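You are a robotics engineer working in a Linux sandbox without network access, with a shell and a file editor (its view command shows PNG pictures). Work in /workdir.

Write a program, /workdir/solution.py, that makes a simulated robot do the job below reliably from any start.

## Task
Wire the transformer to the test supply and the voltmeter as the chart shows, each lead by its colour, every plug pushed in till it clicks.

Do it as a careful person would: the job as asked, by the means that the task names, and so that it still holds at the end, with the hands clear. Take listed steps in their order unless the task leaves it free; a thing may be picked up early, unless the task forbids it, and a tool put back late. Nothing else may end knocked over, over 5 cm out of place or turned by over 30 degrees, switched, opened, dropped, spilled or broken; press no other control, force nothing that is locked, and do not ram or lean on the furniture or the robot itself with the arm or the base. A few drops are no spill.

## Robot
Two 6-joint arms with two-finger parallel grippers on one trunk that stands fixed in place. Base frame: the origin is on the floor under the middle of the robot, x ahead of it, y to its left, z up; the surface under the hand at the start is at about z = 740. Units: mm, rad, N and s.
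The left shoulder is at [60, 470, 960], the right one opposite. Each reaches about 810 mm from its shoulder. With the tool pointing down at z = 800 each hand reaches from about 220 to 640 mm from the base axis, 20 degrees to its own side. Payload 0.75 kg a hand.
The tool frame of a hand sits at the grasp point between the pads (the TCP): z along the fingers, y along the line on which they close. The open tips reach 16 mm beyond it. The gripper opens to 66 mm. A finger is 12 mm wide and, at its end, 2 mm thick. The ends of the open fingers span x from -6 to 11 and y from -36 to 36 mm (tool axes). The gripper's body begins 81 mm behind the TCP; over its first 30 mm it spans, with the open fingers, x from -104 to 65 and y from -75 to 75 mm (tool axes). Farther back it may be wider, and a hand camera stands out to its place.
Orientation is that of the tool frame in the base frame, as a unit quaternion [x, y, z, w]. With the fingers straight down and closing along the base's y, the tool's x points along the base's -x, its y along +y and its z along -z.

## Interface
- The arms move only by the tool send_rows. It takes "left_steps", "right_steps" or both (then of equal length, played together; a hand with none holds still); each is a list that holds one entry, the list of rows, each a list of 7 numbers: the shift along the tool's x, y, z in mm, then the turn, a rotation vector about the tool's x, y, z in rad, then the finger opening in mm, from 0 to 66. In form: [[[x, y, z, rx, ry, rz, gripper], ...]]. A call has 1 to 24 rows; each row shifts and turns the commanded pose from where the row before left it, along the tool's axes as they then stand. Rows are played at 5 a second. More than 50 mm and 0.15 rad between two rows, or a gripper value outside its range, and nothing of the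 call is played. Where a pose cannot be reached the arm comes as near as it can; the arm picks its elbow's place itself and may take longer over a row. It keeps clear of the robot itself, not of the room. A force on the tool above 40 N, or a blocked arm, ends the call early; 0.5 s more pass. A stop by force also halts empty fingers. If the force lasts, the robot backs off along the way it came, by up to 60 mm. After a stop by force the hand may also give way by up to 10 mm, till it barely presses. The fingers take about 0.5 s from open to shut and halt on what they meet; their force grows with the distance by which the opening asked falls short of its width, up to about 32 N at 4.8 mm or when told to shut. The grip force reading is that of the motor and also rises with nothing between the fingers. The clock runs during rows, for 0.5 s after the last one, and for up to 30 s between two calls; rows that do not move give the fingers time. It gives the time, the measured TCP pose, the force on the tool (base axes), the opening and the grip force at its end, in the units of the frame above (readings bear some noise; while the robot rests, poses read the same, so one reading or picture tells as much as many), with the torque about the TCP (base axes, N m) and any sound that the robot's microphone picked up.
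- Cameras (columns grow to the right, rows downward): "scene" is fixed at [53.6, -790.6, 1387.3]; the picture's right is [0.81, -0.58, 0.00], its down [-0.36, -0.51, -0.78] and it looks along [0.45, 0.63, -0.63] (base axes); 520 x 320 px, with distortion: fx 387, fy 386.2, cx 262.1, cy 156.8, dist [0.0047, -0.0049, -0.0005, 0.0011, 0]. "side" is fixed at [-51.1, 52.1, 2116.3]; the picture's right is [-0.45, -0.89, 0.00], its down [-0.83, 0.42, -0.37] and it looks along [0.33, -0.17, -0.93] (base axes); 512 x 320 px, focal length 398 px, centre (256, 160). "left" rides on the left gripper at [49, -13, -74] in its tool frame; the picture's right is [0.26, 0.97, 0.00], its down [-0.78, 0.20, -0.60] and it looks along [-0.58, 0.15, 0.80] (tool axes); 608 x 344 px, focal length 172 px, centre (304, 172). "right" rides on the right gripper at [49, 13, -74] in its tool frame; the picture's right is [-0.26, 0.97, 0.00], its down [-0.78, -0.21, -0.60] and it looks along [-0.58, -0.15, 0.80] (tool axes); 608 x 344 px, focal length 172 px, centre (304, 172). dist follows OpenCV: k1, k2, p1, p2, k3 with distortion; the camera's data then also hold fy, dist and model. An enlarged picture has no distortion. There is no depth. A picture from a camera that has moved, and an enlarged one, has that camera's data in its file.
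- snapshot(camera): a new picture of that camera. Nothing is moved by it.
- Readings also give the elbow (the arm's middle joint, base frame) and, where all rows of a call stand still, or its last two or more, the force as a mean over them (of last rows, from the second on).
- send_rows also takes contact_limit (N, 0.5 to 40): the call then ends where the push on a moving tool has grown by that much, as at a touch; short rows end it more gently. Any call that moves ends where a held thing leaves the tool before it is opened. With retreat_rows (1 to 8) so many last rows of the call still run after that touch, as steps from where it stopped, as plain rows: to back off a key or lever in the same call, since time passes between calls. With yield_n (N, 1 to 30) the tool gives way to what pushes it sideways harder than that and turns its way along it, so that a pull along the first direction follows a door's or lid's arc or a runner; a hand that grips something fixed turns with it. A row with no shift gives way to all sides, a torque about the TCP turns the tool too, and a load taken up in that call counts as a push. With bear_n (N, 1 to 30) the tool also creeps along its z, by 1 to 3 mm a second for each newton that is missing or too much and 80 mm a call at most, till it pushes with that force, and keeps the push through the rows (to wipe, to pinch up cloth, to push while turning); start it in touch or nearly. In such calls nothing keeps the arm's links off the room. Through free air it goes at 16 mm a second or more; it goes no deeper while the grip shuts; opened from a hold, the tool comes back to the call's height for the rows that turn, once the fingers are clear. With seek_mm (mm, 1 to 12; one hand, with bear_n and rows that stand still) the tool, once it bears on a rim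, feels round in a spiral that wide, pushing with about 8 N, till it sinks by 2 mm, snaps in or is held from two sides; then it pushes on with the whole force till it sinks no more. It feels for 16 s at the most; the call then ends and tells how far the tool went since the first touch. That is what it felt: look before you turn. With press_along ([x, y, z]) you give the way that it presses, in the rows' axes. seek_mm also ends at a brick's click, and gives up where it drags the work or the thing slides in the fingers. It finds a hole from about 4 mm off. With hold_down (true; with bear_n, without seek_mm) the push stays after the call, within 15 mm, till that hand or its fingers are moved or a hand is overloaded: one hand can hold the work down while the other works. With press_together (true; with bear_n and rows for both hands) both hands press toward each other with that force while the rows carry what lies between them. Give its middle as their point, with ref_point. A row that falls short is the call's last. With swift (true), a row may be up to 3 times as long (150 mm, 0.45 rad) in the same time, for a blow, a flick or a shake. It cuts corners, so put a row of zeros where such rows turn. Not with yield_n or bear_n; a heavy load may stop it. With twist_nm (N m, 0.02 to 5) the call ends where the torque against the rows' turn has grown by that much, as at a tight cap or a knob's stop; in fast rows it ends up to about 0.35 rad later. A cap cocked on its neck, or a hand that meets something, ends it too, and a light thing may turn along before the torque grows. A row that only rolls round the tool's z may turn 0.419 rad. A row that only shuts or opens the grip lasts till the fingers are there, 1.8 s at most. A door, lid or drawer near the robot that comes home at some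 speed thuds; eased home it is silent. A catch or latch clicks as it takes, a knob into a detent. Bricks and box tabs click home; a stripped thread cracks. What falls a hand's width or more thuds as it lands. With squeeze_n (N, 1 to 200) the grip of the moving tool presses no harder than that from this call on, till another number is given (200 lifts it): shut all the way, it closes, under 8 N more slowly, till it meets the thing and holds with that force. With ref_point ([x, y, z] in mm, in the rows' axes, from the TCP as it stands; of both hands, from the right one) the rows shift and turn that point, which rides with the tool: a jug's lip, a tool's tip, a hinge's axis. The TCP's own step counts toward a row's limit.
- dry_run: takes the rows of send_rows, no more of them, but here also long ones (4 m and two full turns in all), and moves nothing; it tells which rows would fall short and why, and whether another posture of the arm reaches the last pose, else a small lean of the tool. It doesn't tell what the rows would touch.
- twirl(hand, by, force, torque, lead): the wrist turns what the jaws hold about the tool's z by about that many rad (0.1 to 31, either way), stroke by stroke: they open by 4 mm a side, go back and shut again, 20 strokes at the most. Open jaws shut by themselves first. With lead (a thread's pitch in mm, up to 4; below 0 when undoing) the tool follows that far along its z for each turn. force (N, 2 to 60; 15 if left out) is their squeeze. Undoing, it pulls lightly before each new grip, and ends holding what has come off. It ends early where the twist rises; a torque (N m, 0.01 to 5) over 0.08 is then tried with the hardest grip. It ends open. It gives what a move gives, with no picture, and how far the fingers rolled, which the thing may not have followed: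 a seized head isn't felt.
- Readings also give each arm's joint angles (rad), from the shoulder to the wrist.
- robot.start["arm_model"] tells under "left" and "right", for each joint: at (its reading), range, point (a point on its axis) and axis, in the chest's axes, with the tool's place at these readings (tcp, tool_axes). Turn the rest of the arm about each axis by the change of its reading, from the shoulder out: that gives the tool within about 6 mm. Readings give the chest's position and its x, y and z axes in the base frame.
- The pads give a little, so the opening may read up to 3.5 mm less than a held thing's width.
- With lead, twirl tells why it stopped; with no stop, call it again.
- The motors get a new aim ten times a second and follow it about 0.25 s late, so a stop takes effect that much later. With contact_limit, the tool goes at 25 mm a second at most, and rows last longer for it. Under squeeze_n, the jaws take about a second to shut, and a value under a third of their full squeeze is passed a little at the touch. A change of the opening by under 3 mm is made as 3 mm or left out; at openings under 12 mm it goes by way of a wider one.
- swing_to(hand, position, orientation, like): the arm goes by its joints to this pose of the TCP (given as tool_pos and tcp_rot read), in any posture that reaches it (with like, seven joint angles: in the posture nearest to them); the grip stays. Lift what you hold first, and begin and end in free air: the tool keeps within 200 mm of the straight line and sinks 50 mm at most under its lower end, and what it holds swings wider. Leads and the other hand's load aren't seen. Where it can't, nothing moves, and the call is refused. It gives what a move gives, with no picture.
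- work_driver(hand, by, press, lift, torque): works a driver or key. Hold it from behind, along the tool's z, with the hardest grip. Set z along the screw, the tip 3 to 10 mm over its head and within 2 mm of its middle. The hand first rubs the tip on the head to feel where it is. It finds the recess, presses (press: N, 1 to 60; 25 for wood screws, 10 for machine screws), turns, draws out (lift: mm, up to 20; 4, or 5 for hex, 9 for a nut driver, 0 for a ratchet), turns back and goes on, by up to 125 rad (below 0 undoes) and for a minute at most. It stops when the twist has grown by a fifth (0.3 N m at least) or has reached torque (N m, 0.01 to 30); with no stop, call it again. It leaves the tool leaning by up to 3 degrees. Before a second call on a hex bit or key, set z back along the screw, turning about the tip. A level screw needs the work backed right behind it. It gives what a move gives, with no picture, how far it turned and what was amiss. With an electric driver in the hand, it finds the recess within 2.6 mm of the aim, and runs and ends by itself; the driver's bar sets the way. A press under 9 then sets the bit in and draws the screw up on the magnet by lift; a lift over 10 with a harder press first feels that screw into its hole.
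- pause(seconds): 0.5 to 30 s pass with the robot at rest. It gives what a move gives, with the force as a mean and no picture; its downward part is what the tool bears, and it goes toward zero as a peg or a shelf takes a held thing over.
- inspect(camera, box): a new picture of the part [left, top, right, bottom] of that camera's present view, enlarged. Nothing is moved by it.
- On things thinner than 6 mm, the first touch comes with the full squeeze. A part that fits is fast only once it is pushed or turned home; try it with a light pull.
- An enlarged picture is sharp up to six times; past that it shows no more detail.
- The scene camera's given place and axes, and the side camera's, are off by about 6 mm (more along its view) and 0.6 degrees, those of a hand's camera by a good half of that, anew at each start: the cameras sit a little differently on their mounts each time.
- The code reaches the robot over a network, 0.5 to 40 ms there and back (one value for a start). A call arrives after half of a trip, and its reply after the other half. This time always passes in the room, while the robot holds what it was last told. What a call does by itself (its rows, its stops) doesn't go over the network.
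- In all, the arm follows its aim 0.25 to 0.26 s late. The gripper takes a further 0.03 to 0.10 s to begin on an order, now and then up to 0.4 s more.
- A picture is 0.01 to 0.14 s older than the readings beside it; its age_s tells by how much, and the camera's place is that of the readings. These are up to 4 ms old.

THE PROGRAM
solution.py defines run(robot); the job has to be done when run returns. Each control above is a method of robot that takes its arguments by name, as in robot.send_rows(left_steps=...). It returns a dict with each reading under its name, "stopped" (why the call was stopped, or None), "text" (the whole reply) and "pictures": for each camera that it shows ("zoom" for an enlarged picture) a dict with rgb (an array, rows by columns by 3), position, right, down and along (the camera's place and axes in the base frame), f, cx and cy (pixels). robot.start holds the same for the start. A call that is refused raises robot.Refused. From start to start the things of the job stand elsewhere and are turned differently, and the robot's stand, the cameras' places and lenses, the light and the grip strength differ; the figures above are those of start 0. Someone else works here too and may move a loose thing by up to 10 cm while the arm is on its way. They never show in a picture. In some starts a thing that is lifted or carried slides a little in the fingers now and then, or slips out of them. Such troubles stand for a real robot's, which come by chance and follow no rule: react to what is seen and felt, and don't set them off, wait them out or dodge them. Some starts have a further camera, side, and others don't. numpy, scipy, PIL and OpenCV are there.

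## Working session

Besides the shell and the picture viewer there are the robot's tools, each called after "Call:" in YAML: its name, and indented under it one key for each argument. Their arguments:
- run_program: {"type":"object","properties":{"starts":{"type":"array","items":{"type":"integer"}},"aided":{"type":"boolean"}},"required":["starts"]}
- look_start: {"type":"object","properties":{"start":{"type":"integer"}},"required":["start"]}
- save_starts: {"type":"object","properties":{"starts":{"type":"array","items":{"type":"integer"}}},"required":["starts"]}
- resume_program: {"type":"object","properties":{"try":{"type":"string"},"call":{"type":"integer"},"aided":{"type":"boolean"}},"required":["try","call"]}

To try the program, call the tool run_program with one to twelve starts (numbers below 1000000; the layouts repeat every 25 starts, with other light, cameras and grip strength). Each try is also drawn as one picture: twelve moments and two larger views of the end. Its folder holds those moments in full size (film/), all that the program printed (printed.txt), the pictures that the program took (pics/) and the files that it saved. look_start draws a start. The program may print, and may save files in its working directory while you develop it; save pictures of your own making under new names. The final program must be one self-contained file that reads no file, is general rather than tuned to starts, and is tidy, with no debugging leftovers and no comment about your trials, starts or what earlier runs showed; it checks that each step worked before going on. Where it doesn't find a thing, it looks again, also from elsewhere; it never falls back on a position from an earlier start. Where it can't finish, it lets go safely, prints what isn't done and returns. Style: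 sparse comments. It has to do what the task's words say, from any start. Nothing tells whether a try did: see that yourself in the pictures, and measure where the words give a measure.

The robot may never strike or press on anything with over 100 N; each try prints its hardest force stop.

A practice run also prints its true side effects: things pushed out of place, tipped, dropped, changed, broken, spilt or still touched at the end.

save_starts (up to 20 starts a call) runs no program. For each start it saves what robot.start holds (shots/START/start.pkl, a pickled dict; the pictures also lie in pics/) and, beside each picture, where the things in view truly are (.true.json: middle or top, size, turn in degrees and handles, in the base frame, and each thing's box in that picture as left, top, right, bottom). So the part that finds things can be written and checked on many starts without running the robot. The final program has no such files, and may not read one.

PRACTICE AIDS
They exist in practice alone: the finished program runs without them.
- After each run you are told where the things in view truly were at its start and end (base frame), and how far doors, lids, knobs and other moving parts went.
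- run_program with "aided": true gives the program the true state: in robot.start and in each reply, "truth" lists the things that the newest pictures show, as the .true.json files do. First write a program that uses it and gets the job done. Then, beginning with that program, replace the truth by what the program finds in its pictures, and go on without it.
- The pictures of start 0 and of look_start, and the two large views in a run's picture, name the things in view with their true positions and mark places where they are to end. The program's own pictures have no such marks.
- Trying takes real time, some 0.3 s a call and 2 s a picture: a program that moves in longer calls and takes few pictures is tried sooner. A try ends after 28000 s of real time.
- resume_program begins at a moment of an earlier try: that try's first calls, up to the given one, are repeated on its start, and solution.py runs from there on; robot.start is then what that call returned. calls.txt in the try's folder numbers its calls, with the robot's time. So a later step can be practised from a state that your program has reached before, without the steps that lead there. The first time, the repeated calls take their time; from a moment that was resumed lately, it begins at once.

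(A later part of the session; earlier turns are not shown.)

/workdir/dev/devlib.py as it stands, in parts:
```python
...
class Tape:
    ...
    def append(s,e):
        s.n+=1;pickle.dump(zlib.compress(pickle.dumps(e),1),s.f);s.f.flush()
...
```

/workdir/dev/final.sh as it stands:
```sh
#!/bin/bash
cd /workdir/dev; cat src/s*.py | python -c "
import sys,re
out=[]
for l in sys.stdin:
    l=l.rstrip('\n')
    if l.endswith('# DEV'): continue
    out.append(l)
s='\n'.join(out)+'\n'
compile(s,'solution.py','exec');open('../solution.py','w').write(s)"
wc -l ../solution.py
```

```bash
cd /workdir/dev; ./final.sh; cmp ../solution.py final_a.py && echo same; grep -n "open(\|pickle\|truth\|import " ../solution.py; grep -n "#" ../solution.py; md5sum ../solution.py
```

```text
1984 ../solution.py
same
6:import itertools
8:import cv2
9:import numpy as np
10:from scipy.ndimage import gaussian_filter1d
11:from scipy.spatial.transform import Rotation
21:# Instrument fronts: socket -> (instrument, y)
35:# Plug, along its axis from the front of its body
93:# ---------------------------------------------------------------- pictures
95:# A finger in tool axes, y counted outward from its pad
338:# ---------------------------------------------------------------- plugs
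363:        # Shadows keep the table's tint; the plug does not, save on its darkest facets.
367:    # Bright light pales brown toward red's hue, but red is then the stronger colour.
536:    # In the fingers' shade, neither black nor the two reddish leads can be told apart.
670:# ---------------------------------------------------------------- arms
675:# A joint's aim leads it by SAG, and by PLAY in the way that it moves.
679:# Spread of: joint zeros, the bench's place, the camera's turn and shift on its mount
709:    # kinematics
765:    # readings and moves
874:    # pictures and calibration
970:# ---------------------------------------------------------------- clearances and grasps
984:# The supply, its knob, the voltmeter, the chart's stand
1145:# ---------------------------------------------------------------- the job
1148:# Places (x, y, z) and turns (tilt, yaw, roll) from which the left hand sights the instruments
1185:    # moving about
1262:    # seeing
1462:    # planning
1522:            # A slack cord may curl into a loop anywhere between its plugs.
1624:    # handling
195ac846f5bf15f767bc40a0030811e2  ../solution.py
```

Call:
run_program:
  starts: [33321,33311,33319,33320,33323,33307,33304,33309,33300,33318,33315,33305]

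```text
start 33321: the program ran to its end; ended at 661 s after 626 calls; force stops 0; side effects: none; picture: runs/041_start33321/film.png
truly, at the start (base frame, mm): brown lead middle [313.0, -23.0, 744.0]; brown plug middle [417.0, 23.0, 746.0], turned -84.0 degrees; brown plug middle [422.0, -48.0, 746.0], turned -86.0 degrees; blue lead middle [289.0, 241.0, 743.0]; blue plug middle [389.0, 292.0, 746.0], turned -81.0 degrees; blue plug middle [400.0, 221.0, 746.0], turned -81.0 degrees; green lead middle [363.0, -35.0, 743.0]; green plug middle [473.0, -14.0, 746.0], turned -98.0 degrees; green plug middle [464.0, -86.0, 746.0], turned -97.0 degrees; black lead middle [289.0, -303.0, 744.0]; black plug middle [401.0, -311.0, 747.0], turned -110.0 degrees; black plug middle [374.0, -376.0, 746.0], turned -114.0 degrees; red lead middle [303.0, -243.0, 744.0]; red plug middle [382.0, -163.0, 746.0], turned -62.0 degrees; red plug middle [414.0, -227.0, 746.0], turned -65.0 degrees; rewound transformer middle [587.0, -50.0, 792.0], turned -90.0 degrees
truly, at the end (base frame, mm): brown lead middle [421.0, 86.0, 763.0]; brown plug middle [507.0, 203.0, 788.0], turned -89.0 degrees; brown plug middle [506.0, -30.0, 788.0], turned -91.0 degrees; blue lead middle [422.0, 86.0, 777.0]; blue plug middle [507.0, 6.0, 788.0], turned -91.0 degrees; blue plug middle [506.0, 165.0, 788.0], turned -89.0 degrees; green lead middle [416.0, 90.0, 768.0]; green plug middle [507.0, 42.0, 788.0], turned -91.0 degrees; green plug middle [506.0, 127.0, 788.0], turned -89.0 degrees; black lead middle [420.0, -155.0, 776.0]; black plug middle [507.0, -235.0, 788.0], turned -91.0 degrees; black plug middle [506.0, -76.0, 788.0], turned -90.0 degrees; red lead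 middle [405.0, -212.0, 765.0]; red plug middle [506.0, -148.0, 788.0], turned -90.0 degrees; red plug middle [507.0, -275.0, 788.0], turned -90.0 degrees
done: all ten plugs clicked home

start 33311: the program ran to its end; ended at 956 s after 839 calls; force stops 3, the hardest at 40 N; side effects: none; picture: runs/041_start33311/film.png
truly, at the start (base frame, mm): brown lead middle [304.0, -19.0, 744.0]; brown plug middle [390.0, 63.0, 746.0], turned -64.0 degrees; brown plug middle [408.0, -7.0, 747.0], turned -62.0 degrees; blue lead middle [365.0, 197.0, 743.0]; blue plug middle [477.0, 185.0, 746.0], turned -115.0 degrees; blue plug middle [446.0, 120.0, 746.0], turned -115.0 degrees; green lead middle [329.0, -111.0, 744.0]; green plug middle [437.0, -81.0, 746.0], turned -94.0 degrees; green plug middle [434.0, -152.0, 746.0], turned -92.0 degrees; black lead middle [291.0, -446.0, 743.0]; black plug middle [372.0, -369.0, 746.0], turned -65.0 degrees; black plug middle [402.0, -434.0, 746.0], turned -65.0 degrees; red lead middle [338.0, -219.0, 743.0]; red plug middle [449.0, -202.0, 746.0], turned -100.0 degrees; red plug middle [437.0, -273.0, 746.0], turned -100.0 degrees; rewound transformer middle [587.0, -100.0, 792.0], turned -90.0 degrees
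truly, at the end (base frame, mm): brown lead middle [430.0, 31.0, 760.0]; brown plug middle [507.0, 153.0, 788.0], turned -89.0 degrees; brown plug middle [507.0, -80.0, 788.0], turned -91.0 degrees; blue lead middle [407.0, 155.0, 765.0]; blue plug middle [506.0, 115.0, 788.0], turned -91.0 degrees; blue plug middle [489.0, 169.0, 752.0], turned -63.0 degrees; green lead middle [405.0, 35.0, 763.0]; green plug middle [506.0, 77.0, 788.0], turned -90.0 degrees; green plug middle [507.0, -8.0, 788.0], turned -90.0 degrees; black lead middle [421.0, -210.0, 777.0]; black plug middle [507.0, -285.0, 788.0], turned -91.0 degrees; black plug middle [507.0, -126.0, 788.0], turned -90.0 degrees; red lead middle [405.0, -258.0, 765.0]; red plug middle [507.0, -198.0, 788.0], turned -90.0 degrees; red plug middle [506.0, -325.0, 788.0], turned -90.0 degrees
setback: the fingers do not get down to the blue plug
setback: the fingers shut to 3.1 mm, not on the blue lead
setback: another cord has got between the fingers
setback: the fingers shut to 0.0 mm, not on the blue lead
setback: the lead or the hand caught on something
setback: the fingers shut to 0.0 mm, not on the blue lead
setback: the blue plug is not where it was
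setback: the fingers shut to 0.0 mm, not on the blue lead
setback: the lead or the hand caught on something
not done: the blue plug is not seen to be home in primary 0

start 33319: the program ran to its end; ended at 727 s after 694 calls; force stops 0; side effects: none; picture: runs/041_start33319/film.png
truly, at the start (base frame, mm): brown lead middle [292.0, 80.0, 743.0]; brown plug middle [392.0, 131.0, 746.0], turned -82.0 degrees; brown plug middle [402.0, 60.0, 746.0], turned -82.0 degrees; blue lead middle [352.0, 212.0, 743.0]; blue plug middle [452.0, 263.0, 746.0], turned -82.0 degrees; blue plug middle [462.0, 191.0, 746.0], turned -82.0 degrees; green lead middle [353.0, -125.0, 743.0]; green plug middle [431.0, -44.0, 746.0], turned -63.0 degrees; green plug middle [463.0, -108.0, 746.0], turned -63.0 degrees; black lead middle [428.0, -408.0, 743.0]; black plug middle [532.0, -365.0, 746.0], turned -87.0 degrees; black plug middle [536.0, -437.0, 746.0], turned -87.0 degrees; red lead middle [262.0, -131.0, 744.0]; red plug middle [355.0, -60.0, 746.0], turned -70.0 degrees; red plug middle [374.0, -148.0, 747.0], turned -80.0 degrees; rewound transformer middle [587.0, -50.0, 792.0], turned -90.0 degrees
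truly, at the end (base frame, mm): brown lead middle [420.0, 87.0, 766.0]; brown plug middle [507.0, 203.0, 788.0], turned -89.0 degrees; brown plug middle [506.0, -30.0, 788.0], turned -91.0 degrees; blue lead middle [464.0, 81.0, 766.0]; blue plug middle [506.0, 6.0, 788.0], turned 90.0 degrees; blue plug middle [507.0, 165.0, 788.0], turned 90.0 degrees; green lead middle [418.0, 96.0, 769.0]; green plug middle [507.0, 42.0, 788.0], turned -90.0 degrees; green plug middle [506.0, 127.0, 788.0], turned -91.0 degrees; black lead middle [417.0, -155.0, 777.0]; black plug middle [506.0, -235.0, 788.0], turned -90.0 degrees; black plug middle [506.0, -76.0, 788.0], turned -89.0 degrees; red lead middle [421.0, -214.0, 770.0]; red plug middle [506.0, -275.0, 788.0], turned -90.0 degrees; red plug middle [507.0, -148.0, 788.0], turned -89.0 degrees
setback: another cord has got between the fingers
done: all ten plugs clicked home

start 33320: the program ran to its end; ended at 695 s after 694 calls; force stops 0; side effects: none; picture: runs/041_start33320/film.png
truly, at the start (base frame, mm): brown lead middle [334.0, 13.0, 743.0]; brown plug middle [440.0, 51.0, 746.0], turned -89.0 degrees; brown plug middle [441.0, -21.0, 746.0], turned -89.0 degrees; blue lead middle [315.0, 113.0, 743.0]; blue plug middle [407.0, 177.0, 746.0], turned -74.0 degrees; blue plug middle [427.0, 108.0, 746.0], turned -74.0 degrees; green lead middle [348.0, -91.0, 743.0]; green plug middle [460.0, -92.0, 746.0], turned -110.0 degrees; green plug middle [436.0, -160.0, 746.0], turned -110.0 degrees; black lead middle [259.0, -326.0, 744.0]; black plug middle [376.0, -311.0, 747.0], turned -100.0 degrees; black plug middle [348.0, -392.0, 746.0], turned -108.0 degrees; red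 lead middle [356.0, -288.0, 743.0]; red plug middle [468.0, -275.0, 746.0], turned -102.0 degrees; red plug middle [452.0, -346.0, 746.0], turned -100.0 degrees; rewound transformer middle [587.0, -100.0, 792.0], turned -90.0 degrees
truly, at the end (base frame, mm): brown lead middle [421.0, 45.0, 767.0]; brown plug middle [507.0, 153.0, 788.0], turned -89.0 degrees; brown plug middle [507.0, -80.0, 788.0], turned -91.0 degrees; blue lead middle [429.0, 32.0, 768.0]; blue plug middle [506.0, -44.0, 788.0], turned -91.0 degrees; blue plug middle [507.0, 115.0, 788.0], turned -89.0 degrees; green lead middle [418.0, 49.0, 769.0]; green plug middle [507.0, -8.0, 788.0], turned -91.0 degrees; green plug middle [507.0, 77.0, 788.0], turned -89.0 degrees; black lead middle [425.0, -213.0, 774.0]; black plug middle [506.0, -285.0, 788.0], turned -90.0 degrees; black plug middle [507.0, -126.0, 788.0], turned -89.0 degrees; red lead middle [406.0, -259.0, 765.0]; red plug middle [507.0, -198.0, 788.0], turned -90.0 degrees; red plug middle [506.0, -325.0, 788.0], turned -90.0 degrees
setback: the plug did not click into supply earth
setback: the fingers do not get down to the red plug
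done: all ten plugs clicked home

start 33323: the program ran to its end; ended at 641 s after 630 calls; force stops 0; side effects: none; picture: runs/041_start33323/film.png
truly, at the start (base frame, mm): brown lead middle [347.0, 71.0, 743.0]; brown plug middle [445.0, 125.0, 746.0], turned -80.0 degrees; brown plug middle [458.0, 54.0, 746.0], turned -80.0 degrees; blue lead middle [313.0, 176.0, 743.0]; blue plug middle [405.0, 240.0, 746.0], turned -74.0 degrees; blue plug middle [425.0, 170.0, 746.0], turned -74.0 degrees; green lead middle [316.0, -93.0, 743.0]; green plug middle [414.0, -39.0, 746.0], turned -80.0 degrees; green plug middle [427.0, -110.0, 746.0], turned -80.0 degrees; black lead middle [275.0, -373.0, 743.0]; black plug middle [366.0, -308.0, 746.0], turned -74.0 degrees; black plug middle [387.0, -377.0, 746.0], turned -74.0 degrees; red lead middle [323.0, -195.0, 743.0]; red plug middle [435.0, -182.0, 746.0], turned -102.0 degrees; red plug middle [420.0, -253.0, 746.0], turned -102.0 degrees; rewound transformer middle [587.0, -50.0, 792.0], turned -90.0 degrees
truly, at the end (base frame, mm): brown lead middle [420.0, 86.0, 765.0]; brown plug middle [506.0, 203.0, 788.0], turned -89.0 degrees; brown plug middle [506.0, -30.0, 788.0], turned -91.0 degrees; blue lead middle [427.0, 89.0, 770.0]; blue plug middle [506.0, 6.0, 788.0], turned -91.0 degrees; blue plug middle [506.0, 165.0, 788.0], turned -89.0 degrees; green lead middle [413.0, 82.0, 775.0]; green plug middle [507.0, 42.0, 788.0], turned -91.0 degrees; green plug middle [506.0, 127.0, 788.0], turned -89.0 degrees; black lead middle [410.0, -168.0, 766.0]; black plug middle [507.0, -76.0, 788.0], turned -90.0 degrees; black plug middle [507.0, -235.0, 788.0], turned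 -90.0 degrees; red lead middle [409.0, -193.0, 764.0]; red plug middle [506.0, -148.0, 788.0], turned -90.0 degrees; red plug middle [507.0, -275.0, 788.0], turned -91.0 degrees
done: all ten plugs clicked home

start 33307: the program ran to its end; ended at 686 s after 666 calls; force stops 0; side effects: none; picture: runs/041_start33307/film.png
truly, at the start (base frame, mm): brown lead middle [312.0, 158.0, 743.0]; brown plug middle [429.0, 142.0, 746.0], turned -128.0 degrees; brown plug middle [385.0, 85.0, 746.0], turned -128.0 degrees; blue lead middle [259.0, 250.0, 743.0]; blue plug middle [371.0, 265.0, 746.0], turned -101.0 degrees; blue plug middle [356.0, 194.0, 746.0], turned -101.0 degrees; green lead middle [358.0, -103.0, 743.0]; green plug middle [453.0, -44.0, 746.0], turned -77.0 degrees; green plug middle [469.0, -114.0, 746.0], turned -77.0 degrees; black lead middle [381.0, -416.0, 743.0]; black plug middle [467.0, -344.0, 746.0], turned -69.0 degrees; black plug middle [493.0, -411.0, 746.0], turned -69.0 degrees; red lead middle [341.0, -299.0, 743.0]; red plug middle [409.0, -210.0, 746.0], turned -56.0 degrees; red plug middle [449.0, -270.0, 746.0], turned -56.0 degrees; rewound transformer middle [587.0, -50.0, 792.0], turned -90.0 degrees
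truly, at the end (base frame, mm): brown lead middle [422.0, 82.0, 764.0]; brown plug middle [506.0, 203.0, 788.0], turned -89.0 degrees; brown plug middle [507.0, -30.0, 788.0], turned -91.0 degrees; blue lead middle [427.0, 82.0, 770.0]; blue plug middle [506.0, 6.0, 788.0], turned -91.0 degrees; blue plug middle [506.0, 165.0, 788.0], turned -89.0 degrees; green lead middle [415.0, 87.0, 770.0]; green plug middle [507.0, 42.0, 788.0], turned -91.0 degrees; green plug middle [506.0, 127.0, 788.0], turned -90.0 degrees; black lead middle [420.0, -159.0, 782.0]; black plug middle [507.0, -235.0, 788.0], turned -91.0 degrees; black plug middle [507.0, -76.0, 788.0], turned -90.0 degrees; red lead middle [406.0, -211.0, 764.0]; red plug middle [506.0, -148.0, 788.0], turned -90.0 degrees; red plug middle [507.0, -275.0, 788.0], turned -90.0 degrees
done: all ten plugs clicked home

start 33304: the program ran to its end; ended at 731 s after 694 calls; force stops 0; side effects: none; picture: runs/041_start33304/film.png
truly, at the start (base frame, mm): brown lead middle [300.0, 51.0, 743.0]; brown plug middle [391.0, 117.0, 746.0], turned -73.0 degrees; brown plug middle [412.0, 48.0, 746.0], turned -73.0 degrees; blue lead middle [344.0, 150.0, 743.0]; blue plug middle [427.0, 220.0, 746.0], turned -63.0 degrees; blue plug middle [460.0, 156.0, 746.0], turned -63.0 degrees; green lead middle [361.0, -61.0, 743.0]; green plug middle [471.0, -38.0, 746.0], turned -97.0 degrees; green plug middle [462.0, -110.0, 746.0], turned -97.0 degrees; black lead middle [342.0, -371.0, 743.0]; black plug middle [446.0, -329.0, 746.0], turned -87.0 degrees; black plug middle [450.0, -401.0, 746.0], turned -87.0 degrees; red lead middle [263.0, -102.0, 744.0]; red plug middle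 [372.0, -73.0, 747.0], turned -93.0 degrees; red plug middle [367.0, -144.0, 746.0], turned -93.0 degrees; rewound transformer middle [587.0, -50.0, 792.0], turned -90.0 degrees
truly, at the end (base frame, mm): brown lead middle [423.0, 94.0, 763.0]; brown plug middle [506.0, 203.0, 788.0], turned -89.0 degrees; brown plug middle [507.0, -30.0, 788.0], turned -90.0 degrees; blue lead middle [428.0, 83.0, 768.0]; blue plug middle [507.0, 6.0, 788.0], turned -91.0 degrees; blue plug middle [507.0, 165.0, 788.0], turned -89.0 degrees; green lead middle [415.0, 87.0, 772.0]; green plug middle [507.0, 42.0, 788.0], turned -91.0 degrees; green plug middle [507.0, 127.0, 788.0], turned -89.0 degrees; black lead middle [421.0, -154.0, 776.0]; black plug middle [507.0, -235.0, 788.0], turned -91.0 degrees; black plug middle [507.0, -76.0, 788.0], turned -89.0 degrees; red lead middle [476.0, -255.0, 785.0]; red plug middle [507.0, -275.0, 788.0], turned -90.0 degrees; red plug middle [507.0, -148.0, 788.0], turned -90.0 degrees
setback: the lead slipped out of the fingers
done: all ten plugs clicked home

start 33309: the program ran to its end; ended at 680 s after 660 calls; force stops 0; side effects: none; picture: runs/041_start33309/film.png
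truly, at the start (base frame, mm): brown lead middle [336.0, 148.0, 744.0]; brown plug middle [446.0, 151.0, 747.0], turned -110.0 degrees; brown plug middle [428.0, 78.0, 746.0], turned -110.0 degrees; blue lead middle [360.0, 227.0, 744.0]; blue plug middle [435.0, 309.0, 746.0], turned -60.0 degrees; blue plug middle [471.0, 246.0, 746.0], turned -60.0 degrees; green lead middle [297.0, -37.0, 743.0]; green plug middle [409.0, -30.0, 746.0], turned -105.0 degrees; green plug middle [390.0, -100.0, 746.0], turned -105.0 degrees; black lead middle [377.0, -406.0, 743.0]; black plug middle [456.0, -326.0, 746.0], turned -64.0 degrees; black plug middle [488.0, -391.0, 746.0], turned -64.0 degrees; red lead middle [356.0, -163.0, 743.0]; red plug middle [459.0, -118.0, 746.0], turned -85.0 degrees; red plug middle [465.0, -190.0, 746.0], turned -85.0 degrees; rewound transformer middle [587.0, -50.0, 792.0], turned -90.0 degrees
truly, at the end (base frame, mm): brown lead middle [432.0, 71.0, 763.0]; brown plug middle [507.0, 202.0, 788.0], turned -89.0 degrees; brown plug middle [507.0, -30.0, 788.0], turned -91.0 degrees; blue lead middle [444.0, 85.0, 781.0]; blue plug middle [506.0, 165.0, 788.0], turned -90.0 degrees; blue plug middle [507.0, 7.0, 788.0], turned -92.0 degrees; green lead middle [436.0, 64.0, 766.0]; green plug middle [507.0, 42.0, 788.0], turned -90.0 degrees; green plug middle [507.0, 127.0, 788.0], turned -89.0 degrees; black lead middle [419.0, -157.0, 783.0]; black plug middle [507.0, -235.0, 788.0], turned -91.0 degrees; black plug middle [507.0, -76.0, 788.0], turned -90.0 degrees; red lead middle [406.0, -211.0, 764.0]; red plug middle [507.0, -148.0, 788.0], turned -90.0 degrees; red plug middle [507.0, -275.0, 788.0], turned -90.0 degrees
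done: all ten plugs clicked home

start 33300: the program ran to its end; ended at 779 s after 725 calls; force stops 0; side effects: none; picture: runs/041_start33300/film.png
truly, at the start (base frame, mm): brown lead middle [295.0, 93.0, 744.0]; brown plug middle [407.0, 96.0, 747.0], turned -107.0 degrees; brown plug middle [386.0, 28.0, 746.0], turned -107.0 degrees; blue lead middle [329.0, 166.0, 744.0]; blue plug middle [403.0, 250.0, 746.0], turned -60.0 degrees; blue plug middle [439.0, 188.0, 746.0], turned -61.0 degrees; green lead middle [328.0, -96.0, 743.0]; green plug middle [428.0, -45.0, 746.0], turned -82.0 degrees; green plug middle [438.0, -116.0, 746.0], turned -82.0 degrees; black lead middle [246.0, -409.0, 743.0]; black plug middle [307.0, -315.0, 746.0], turned -52.0 degrees; black plug middle [351.0, -372.0, 746.0], turned -52.0 degrees; red lead middle [364.0, -274.0, 743.0]; red plug middle [471.0, -248.0, 746.0], turned -92.0 degrees; red plug middle [469.0, -320.0, 746.0], turned -92.0 degrees; rewound transformer middle [587.0, -100.0, 792.0], turned -90.0 degrees
truly, at the end (base frame, mm): brown lead middle [427.0, 28.0, 763.0]; brown plug middle [506.0, 153.0, 788.0], turned -90.0 degrees; brown plug middle [507.0, -80.0, 788.0], turned -91.0 degrees; blue lead middle [419.0, 40.0, 772.0]; blue plug middle [506.0, -44.0, 788.0], turned -91.0 degrees; blue plug middle [506.0, 115.0, 788.0], turned -89.0 degrees; green lead middle [420.0, 43.0, 772.0]; green plug middle [507.0, -8.0, 788.0], turned -90.0 degrees; green plug middle [506.0, 77.0, 788.0], turned -89.0 degrees; black lead middle [410.0, -217.0, 774.0]; black plug middle [506.0, -126.0, 788.0], turned 90.0 degrees; black plug middle [507.0, -285.0, 788.0], turned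 -91.0 degrees; red lead middle [406.0, -257.0, 765.0]; red plug middle [507.0, -198.0, 788.0], turned -90.0 degrees; red plug middle [506.0, -325.0, 788.0], turned -90.0 degrees
setback: the fingers do not get down to the black plug
done: all ten plugs clicked home

start 33318: the program ran to its end; ended at 686 s after 665 calls; force stops 0; side effects: none; picture: runs/041_start33318/film.png
truly, at the start (base frame, mm): brown lead middle [297.0, 118.0, 744.0]; brown plug middle [409.0, 125.0, 746.0], turned -107.0 degrees; brown plug middle [390.0, 56.0, 746.0], turned -106.0 degrees; blue lead middle [262.0, 186.0, 744.0]; blue plug middle [340.0, 267.0, 746.0], turned -63.0 degrees; blue plug middle [373.0, 203.0, 747.0], turned -63.0 degrees; green lead middle [346.0, -102.0, 743.0]; green plug middle [445.0, -49.0, 746.0], turned -81.0 degrees; green plug middle [456.0, -121.0, 746.0], turned -81.0 degrees; black lead middle [308.0, -360.0, 743.0]; black plug middle [417.0, -331.0, 746.0], turned -94.0 degrees; black plug middle [412.0, -403.0, 746.0], turned -94.0 degrees; red lead middle [321.0, -221.0, 743.0]; red plug middle [424.0, -176.0, 746.0], turned -85.0 degrees; red plug middle [430.0, -248.0, 746.0], turned -85.0 degrees; rewound transformer middle [587.0, -50.0, 792.0], turned -90.0 degrees
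truly, at the end (base frame, mm): brown lead middle [421.0, 85.0, 763.0]; brown plug middle [506.0, 203.0, 788.0], turned -89.0 degrees; brown plug middle [507.0, -30.0, 788.0], turned -91.0 degrees; blue lead middle [416.0, 80.0, 766.0]; blue plug middle [507.0, 165.0, 788.0], turned -90.0 degrees; blue plug middle [506.0, 6.0, 788.0], turned -90.0 degrees; green lead middle [415.0, 87.0, 771.0]; green plug middle [506.0, 42.0, 788.0], turned -91.0 degrees; green plug middle [507.0, 127.0, 788.0], turned -90.0 degrees; black lead middle [418.0, -158.0, 783.0]; black plug middle [507.0, -235.0, 788.0], turned -90.0 degrees; black plug middle [506.0, -76.0, 788.0], turned -90.0 degrees; red lead middle [406.0, -212.0, 765.0]; red plug middle [507.0, -148.0, 788.0], turned -90.0 degrees; red plug middle [507.0, -275.0, 788.0], turned -90.0 degrees
done: all ten plugs clicked home

start 33315: the program ran to its end; ended at 658 s after 649 calls; force stops 0; side effects: none; picture: runs/041_start33315/film.png
truly, at the start (base frame, mm): brown lead middle [359.0, 184.0, 743.0]; brown plug middle [464.0, 225.0, 746.0], turned -87.0 degrees; brown plug middle [467.0, 153.0, 746.0], turned -87.0 degrees; blue lead middle [348.0, 349.0, 743.0]; blue plug middle [456.0, 380.0, 746.0], turned -93.0 degrees; blue plug middle [452.0, 308.0, 746.0], turned -93.0 degrees; green lead middle [361.0, -9.0, 743.0]; green plug middle [428.0, 81.0, 746.0], turned -56.0 degrees; green plug middle [469.0, 22.0, 746.0], turned -56.0 degrees; black lead middle [248.0, -182.0, 743.0]; black plug middle [331.0, -106.0, 746.0], turned -67.0 degrees; black plug middle [360.0, -172.0, 746.0], turned -66.0 degrees; red lead middle [352.0, -78.0, 744.0]; red plug middle [463.0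, -46.0, 746.0], turned -98.0 degrees; red plug middle [452.0, -117.0, 746.0], turned -98.0 degrees; rewound transformer middle [587.0, 50.0, 792.0], turned -90.0 degrees
truly, at the end (base frame, mm): brown lead middle [421.0, 186.0, 763.0]; brown plug middle [506.0, 303.0, 788.0], turned -89.0 degrees; brown plug middle [507.0, 70.0, 788.0], turned -91.0 degrees; blue lead middle [419.0, 187.0, 780.0]; blue plug middle [507.0, 106.0, 788.0], turned -91.0 degrees; blue plug middle [507.0, 265.0, 788.0], turned -89.0 degrees; green lead middle [416.0, 190.0, 767.0]; green plug middle [507.0, 142.0, 788.0], turned -91.0 degrees; green plug middle [507.0, 227.0, 788.0], turned -89.0 degrees; black lead middle [421.0, -63.0, 785.0]; black plug middle [507.0, -135.0, 788.0], turned -91.0 degrees; black plug middle [507.0, 24.0, 788.0], turned -89.0 degrees; red lead middle [406.0, -118.0, 764.0]; red plug middle [507.0, -48.0, 788.0], turned -90.0 degrees; red plug middle [506.0, -175.0, 788.0], turned -90.0 degrees
done: all ten plugs clicked home

start 33305: the program ran to its end; ended at 623 s after 617 calls; force stops 0; side effects: none; picture: runs/041_start33305/film.png
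truly, at the start (base frame, mm): brown lead middle [363.0, 166.0, 743.0]; brown plug middle [472.0, 140.0, 746.0], turned -122.0 degrees; brown plug middle [434.0, 79.0, 746.0], turned -122.0 degrees; blue lead middle [406.0, 337.0, 743.0]; blue plug middle [518.0, 333.0, 746.0], turned -111.0 degrees; blue plug middle [492.0, 266.0, 746.0], turned -111.0 degrees; green lead middle [314.0, -4.0, 743.0]; green plug middle [426.0, -2.0, 746.0], turned -108.0 degrees; green plug middle [404.0, -70.0, 746.0], turned -108.0 degrees; black lead middle [337.0, -394.0, 743.0]; black plug middle [419.0, -317.0, 746.0], turned -66.0 degrees; black plug middle [448.0, -383.0, 746.0], turned -66.0 degrees; red lead middle [339.0, -192.0, 743.0]; red plug middle [433.0, -130.0, 746.0], turned -75.0 degrees; red plug middle [451.0, -200.0, 746.0], turned -75.0 degrees; rewound transformer middle [587.0, -50.0, 792.0], turned -90.0 degrees
truly, at the end (base frame, mm): brown lead middle [422.0, 88.0, 763.0]; brown plug middle [507.0, 203.0, 788.0], turned -89.0 degrees; brown plug middle [506.0, -30.0, 788.0], turned -91.0 degrees; blue lead middle [422.0, 88.0, 778.0]; blue plug middle [507.0, 6.0, 788.0], turned -91.0 degrees; blue plug middle [506.0, 165.0, 788.0], turned -89.0 degrees; green lead middle [416.0, 91.0, 769.0]; green plug middle [506.0, 42.0, 788.0], turned -91.0 degrees; green plug middle [507.0, 127.0, 788.0], turned -90.0 degrees; black lead middle [420.0, -158.0, 782.0]; black plug middle [507.0, -235.0, 788.0], turned -91.0 degrees; black plug middle [507.0, -76.0, 788.0], turned -89.0 degrees; red lead middle [406.0, -211.0, 764.0]; red plug middle [507.0, -148.0, 788.0], turned -90.0 degrees; red plug middle [507.0, -275.0, 788.0], turned -90.0 degrees
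done: all ten plugs clicked home
```

View /workdir/runs/041_start33311/film.png

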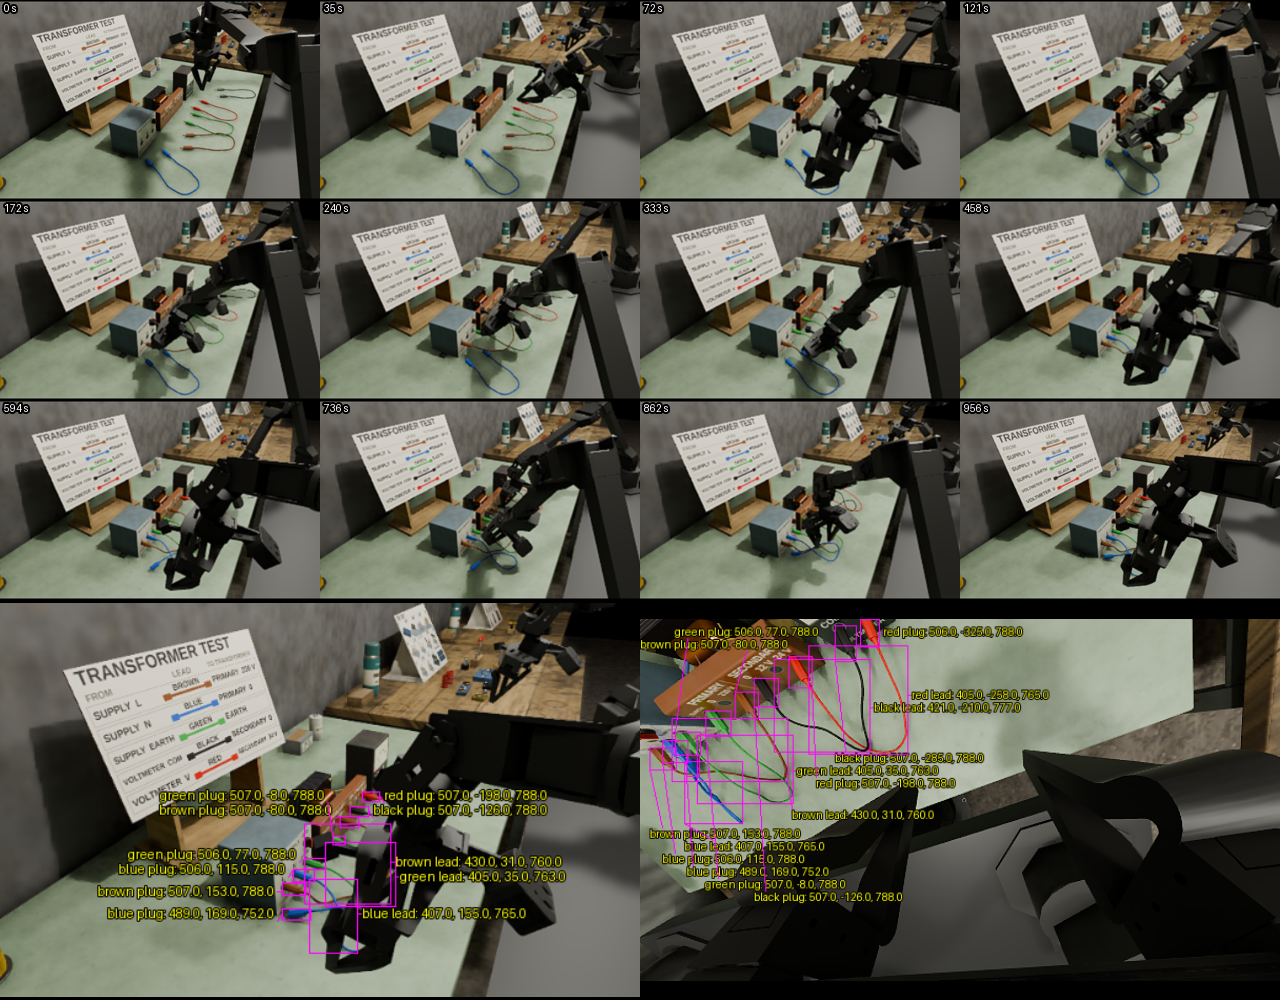

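View /workdir/runs/041_start33319/film.png

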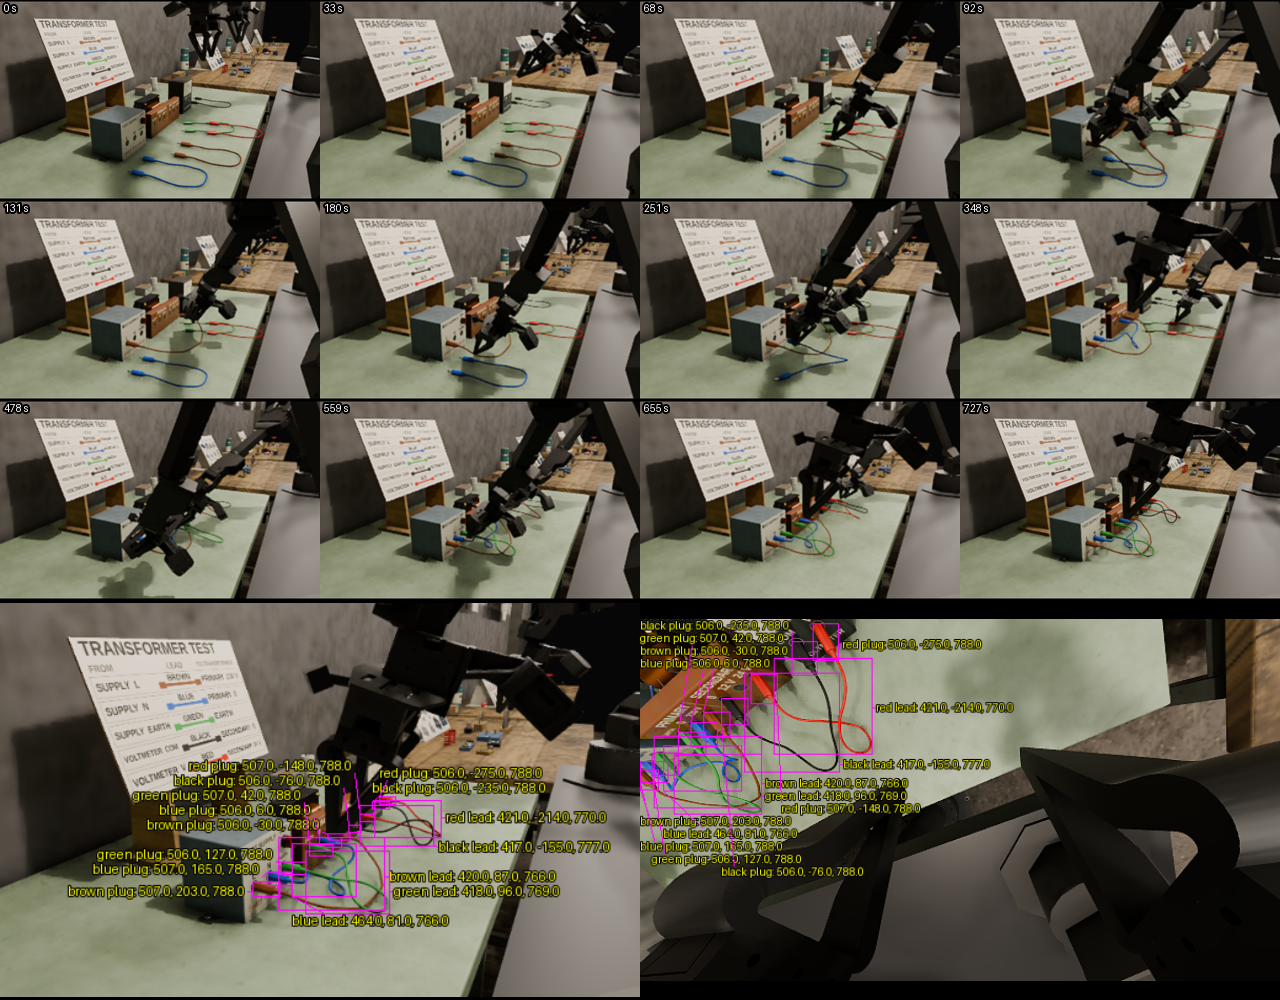

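```bash
cd /workdir/runs/041_start33311; ls; ls pics | wc -l; ls pics | head -5; head -5 calls.txt | cut -c1-300; grep -n -i "stop" calls.txt | cut -c1-250 | head -20; cat /workdir/dev/d9.py /workdir/dev/calls.py
```

```text
calls.txt
film
film.png
pics
printed.txt
solution.py
376
000_left.json
000_left.png
000_right.json
000_right.png
000_scene.json
1 3.2 s swing_to
2 6.1 s swing_to
3 8.9 s send_rows
4 8.9 s snapshot
5 12.8 s send_rows
exec(open('off.py').read())
# usage: d9.py cols scale run:lo-hi ...
ims=[]
for a in sys.argv[3:]:
    run,rg=a.split(':');lo,hi=map(int,rg.split('-'));L=load(run)
    for i,(n,kw,r) in enumerate(L):
        if n in('inspect','snapshot') and lo<=i<=hi:
            im=list(r['pictures'].values())[0]['rgb'][::-1,::-1,::-1].copy()
            cv2.putText(im,f"{run[-2:]}:{i} {kw['camera']}",(5,20),0,.7,(0,0,255),2);ims.append(cv2.resize(im,(608,344)))
sc=float(sys.argv[2]);cv2.imwrite('../v/m.png',cv2.resize(grid(ims,int(sys.argv[1])),None,fx=sc,fy=sc,interpolation=cv2.INTER_AREA))
exec(open('off.py').read())
for run in sys.argv[1:]:
    L=load(run);print(run,[(i,k['calls']) for i,(n,k,r) in enumerate(L) if n=='check' and k['name']=='step'])
```

```bash
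cd /workdir/runs/041_start33311; ls pics | grep png | tr '\n' ' '; echo; grep -n "inspect\|snapshot" calls.txt | awk '{printf "%s:%s:%s ", NR, $2, substr($4,1,1)}'; cat pics/$(ls pics | grep json | tail -1)
```

```text
000_left.png 000_right.png 000_scene.png 000_side.png 005_right.png 008_right.png 009_zoom.png 011_right.png 012_zoom.png 015_right.png 016_zoom.png 018_right.png 019_zoom.png 021_right.png 022_zoom.png 025_right.png 026_zoom.png 027_zoom.png 028_zoom.png 029_zoom.png 030_zoom.png 031_zoom.png 032_zoom.png 033_zoom.png 036_right.png 040_left.png 041_zoom.png 043_left.png 044_zoom.png 047_left.png 048_zoom.png 050_left.png 051_zoom.png 053_left.png 054_zoom.png 057_left.png 058_zoom.png 060_left.png 061_zoom.png 062_zoom.png 065_left.png 067_left.png 068_zoom.png 069_zoom.png 073_zoom.png 086_zoom.png 090_zoom.png 094_zoom.png 095_zoom.png 099_zoom.png 119_zoom.png 120_zoom.png 124_zoom.png 158_zoom.png 161_right.png 162_zoom.png 166_zoom.png 178_zoom.png 182_zoom.png 185_zoom.png 186_zoom.png 190_zoom.png 228_right.png 229_zoom.png 230_zoom.png 233_zoom.png 245_zoom.png 249_zoom.png 252_zoom.png 253_zoom.png 257_zoom.png 289_right.png 290_zoom.png 291_zoom.png 294_zoom.png 305_zoom.png 309_zoom.png 312_zoom.png 313_zoom.png 317_zoom.png 351_left.png 352_zoom.png 353_zoom.png 355_zoom.png 369_left.png 370_zoom.png 371_zoom.png 373_left.png 375_left.png 377_left.png 379_left.png 401_left.png 402_zoom.png 403_zoom.png 405_zoom.png 416_zoom.png 420_zoom.png 423_zoom.png 424_zoom.png 428_zoom.png 456_left.png 457_zoom.png 458_zoom.png 459_zoom.png 461_left.png 462_zoom.png 463_zoom.png 464_zoom.png 467_left.png 468_zoom.png 471_zoom.png 486_right.png 487_zoom.png 489_zoom.png 500_zoom.png 506_left.png 507_zoom.png 509_left.png 511_left.png 513_left.png 515_left.png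 537_right.png 538_zoom.png 539_zoom.png 541_zoom.png 553_zoom.png 556_zoom.png 559_zoom.png 560_zoom.png 564_zoom.png 594_right.png 595_zoom.png 597_zoom.png 609_zoom.png 612_zoom.png 615_zoom.png 616_zoom.png 620_zoom.png 648_right.png 649_zoom.png 650_zoom.png 653_zoom.png 664_zoom.png 668_zoom.png 671_zoom.png 672_zoom.png 676_zoom.png 707_right.png 708_zoom.png 710_zoom.png 721_zoom.png 724_zoom.png 727_zoom.png 728_zoom.png 732_zoom.png 754_left.png 755_zoom.png 757_zoom.png 772_left.png 773_zoom.png 775_left.png 777_left.png 779_left.png 781_left.png 803_zoom.png 805_left.png 806_zoom.png 808_zoom.png 822_left.png 823_zoom.png 825_zoom.png 827_left.png 828_zoom.png 830_left.png 832_left.png 834_left.png 837_left.png 851_left.png 852_zoom.png 854_left.png 856_left.png 858_left.png 862_left.png 885_zoom.png 888_zoom.png 890_zoom.png 892_zoom.png 895_zoom.png 
1:8.9:s 2:12.8:s 3:13.4:i 4:16.1:s 5:16.2:i 6:18.3:s 7:18.4:i 8:20.6:s 9:20.7:i 10:22.4:s 11:22.4:i 12:24.1:s 13:24.4:i 14:24.6:i 15:25.1:i 16:25.4:i 17:25.7:i 18:25.9:i 19:26.4:i 20:26.6:i 21:29.2:s 22:34.9:s 23:35.5:i 24:37.5:s 25:37.6:i 26:40.6:s 27:40.7:i 28:42.8:s 29:42.9:i 30:45.1:s 31:45.2:i 32:46.8:s 33:46.9:i 34:49.1:s 35:49.8:i 36:50.0:i 37:53.0:s 38:56.2:s 39:56.5:i 40:56.7:i 41:64.9:i 42:76.7:i 43:80.6:i 44:85.5:i 45:85.8:i 46:89.2:i 47:102.7:i 48:102.9:i 49:105.8:i 50:133.7:i 51:136.9:s 52:137.3:i 53:145.4:i 54:156.9:i 55:162.5:i 56:167.7:i 57:167.9:i 58:170.9:i 59:202.6:s 60:203.0:i 61:203.3:i 62:210.6:i 63:222.2:i 64:227.3:i 65:232.1:i 66:232.3:i 67:235.6:i 68:263.9:s 69:264.3:i 70:264.6:i 71:267.3:i 72:278.0:i 73:283.2:i 74:288.2:i 75:288.5:i 76:291.7:i 77:322.1:s 78:322.5:i 79:322.7:i 80:324.9:i 81:339.5:s 82:339.9:i 83:340.1:i 84:342.1:s 85:344.3:s 86:347.0:s 87:350.1:s 88:374.7:s 89:375.1:i 90:375.4:i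 91:376.9:i 92:388.9:i 93:394.1:i 94:399.2:i 95:399.4:i 96:402.3:i 97:427.8:s 98:428.2:i 99:428.6:i 100:429.0:i 101:430.6:s 102:431.1:i 103:431.5:i 104:431.9:i 105:433.9:s 106:434.3:i 107:441.2:i 108:458.3:s 109:458.8:i 110:460.4:i 111:472.3:i 112:483.3:s 113:483.7:i 114:485.4:s 115:487.5:s 116:490.4:s 117:497.4:s 118:526.5:s 119:526.9:i 120:527.1:i 121:529.1:i 122:540.3:i 123:543.6:i 124:548.8:i 125:549.0:i 126:552.6:i 127:579.6:s 128:580.0:i 129:582.3:i 130:594.2:i 131:599.1:i 132:605.1:i 133:605.4:i 134:608.8:i 135:635.6:s 136:636.1:i 137:636.4:i 138:643.9:i 139:655.9:i 140:662.9:i 141:668.4:i 142:668.6:i 143:671.8:i 144:700.7:s 145:701.1:i 146:704.7:i 147:716.2:i 148:723.0:i 149:728.4:i 150:728.7:i 151:732.5:i 152:753.5:s 153:753.9:i 154:757.3:i 155:776.2:s 156:776.5:i 157:778.0:s 158:780.0:s 159:782.8:s 160:791.9:s 161:820.2:i 162:823.0:s 163:823.3:i 164:825.7:i 165:843.8:s 166:844.1:i 167:845.9:i 168:847.8:s 169:848.1:i 170:849.8:s 171:852.0:s 172:854.8:s 173:862.5:s 174:880.5:s 175:880.9:i 176:882.7:s 177:884.9:s 178:887.7:s 179:901.2:s 180:929.9:i 181:936.7:i 182:939.8:i 183:942.7:i 184:950.7:i {"position": [435.5, 128.2, 953.3], "right": [0.2087, -0.9715, 0.1126], "down": [-0.9697, -0.1906, 0.1527], "along": [-0.1269, -0.141, -0.9818], "f": 609.1, "cx": 311.1, "cy": 496.5, "age_s": 0.037}
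```

```bash
cd /workdir/dev; cat > pm.py <<'E'
import sys,glob,cv2,numpy as np
run=sys.argv[1];cols=int(sys.argv[2]);sc=float(sys.argv[3]);ims=[]
for k in sys.argv[4].split(','):
    f=glob.glob(f'../runs/{run}/pics/{int(k):03d}_*.png')[0]
    im=cv2.resize(cv2.imread(f)[::-1,::-1].copy(),(608,344));cv2.putText(im,f.split('/')[-1][:-4],(5,20),0,.7,(0,0,255),2);ims.append(im)
while len(ims)%cols: ims.append(0*ims[0])
cv2.imwrite('../v/m.png',cv2.resize(np.vstack([np.hstack(ims[i:i+cols]) for i in range(0,len(ims),cols)]),None,fx=sc,fy=sc,interpolation=cv2.INTER_AREA))
E
python pm.py 041_start33311 3 .85 351,355,369,379,401,405,416,456,461,467,471,486,489,500,506
```

```text
(no output)
```

View /workdir/v/m.png

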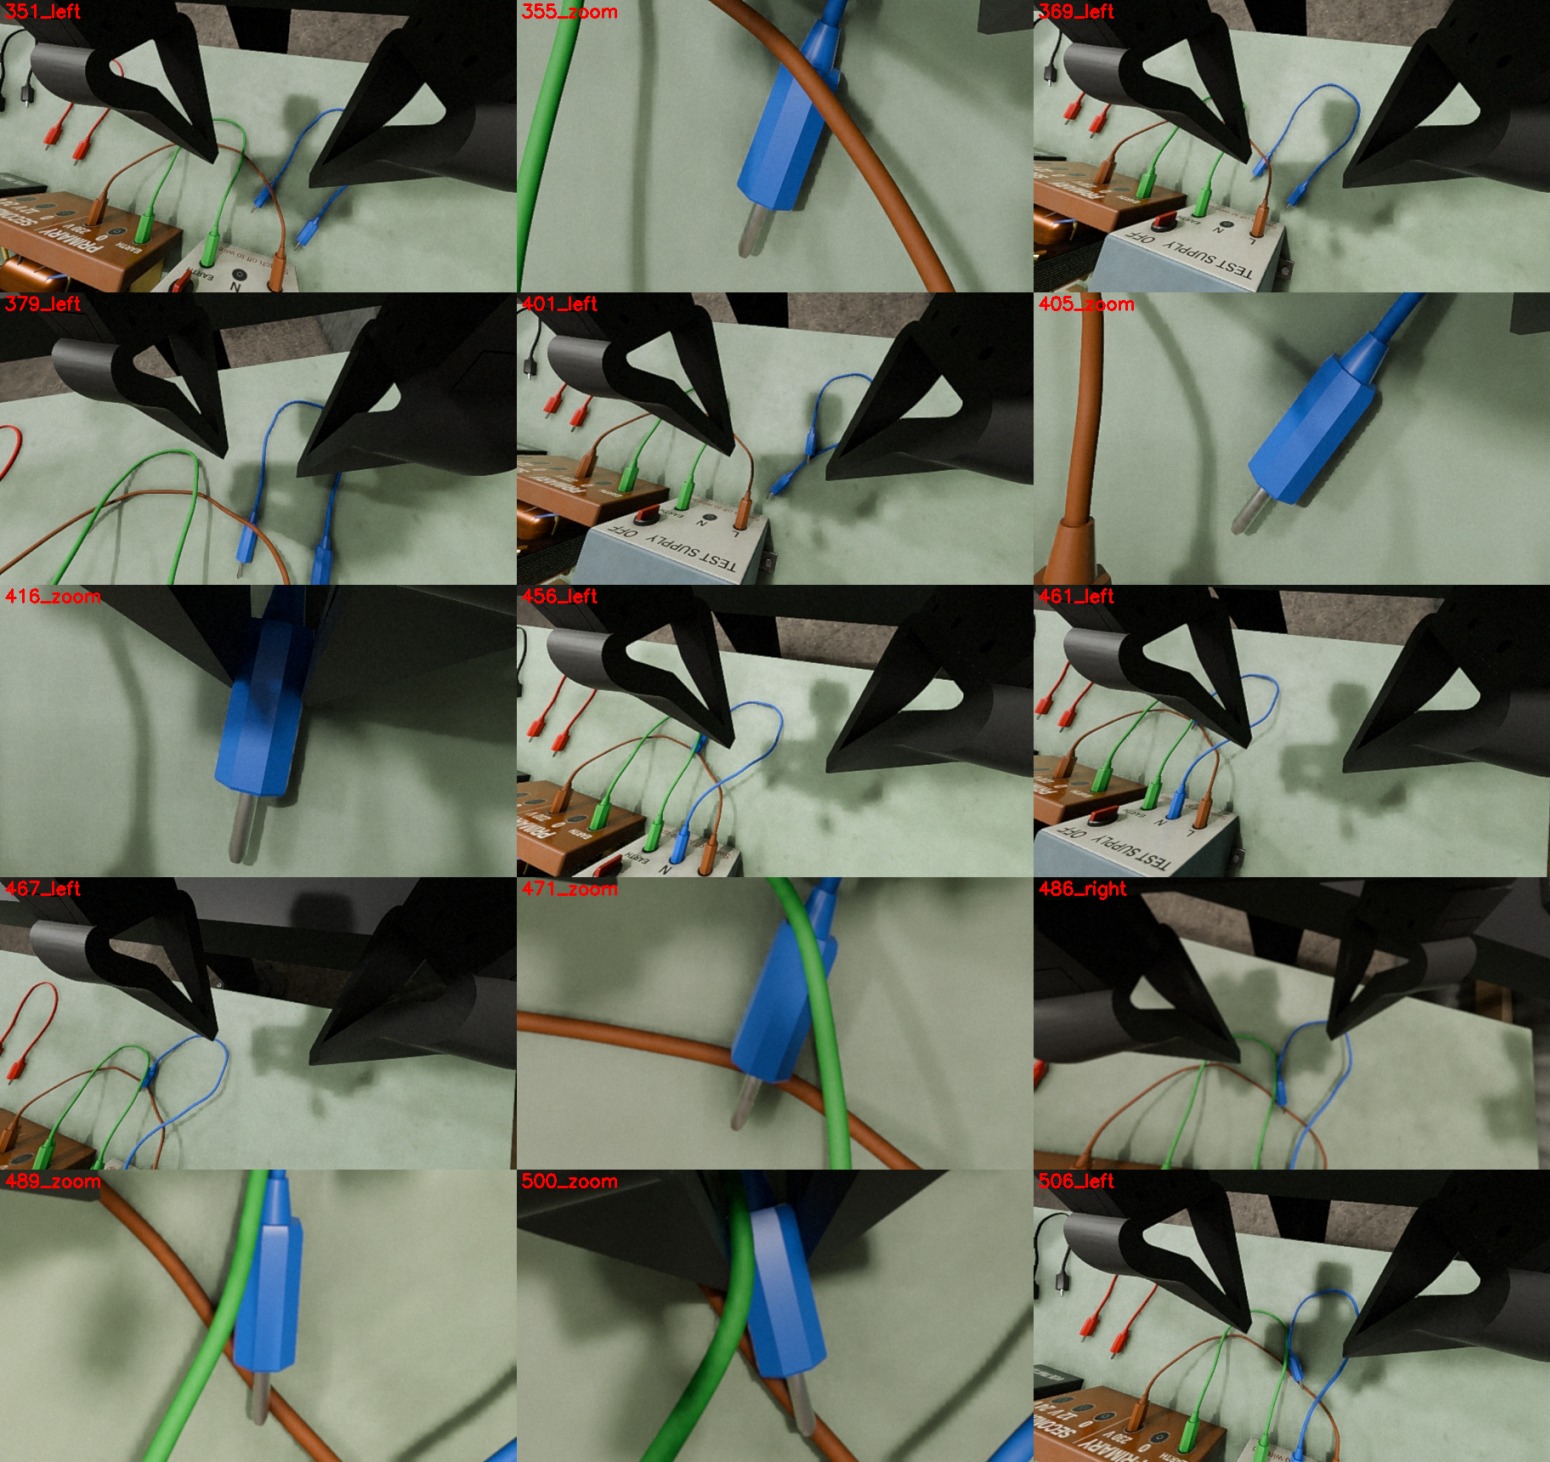

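```bash
cd /workdir/dev; python pm.py 041_start33311 3 .85 509,515,537,754,757,772,781,803,805,808,822,837,851,862,892
```

```text
(no output)
```

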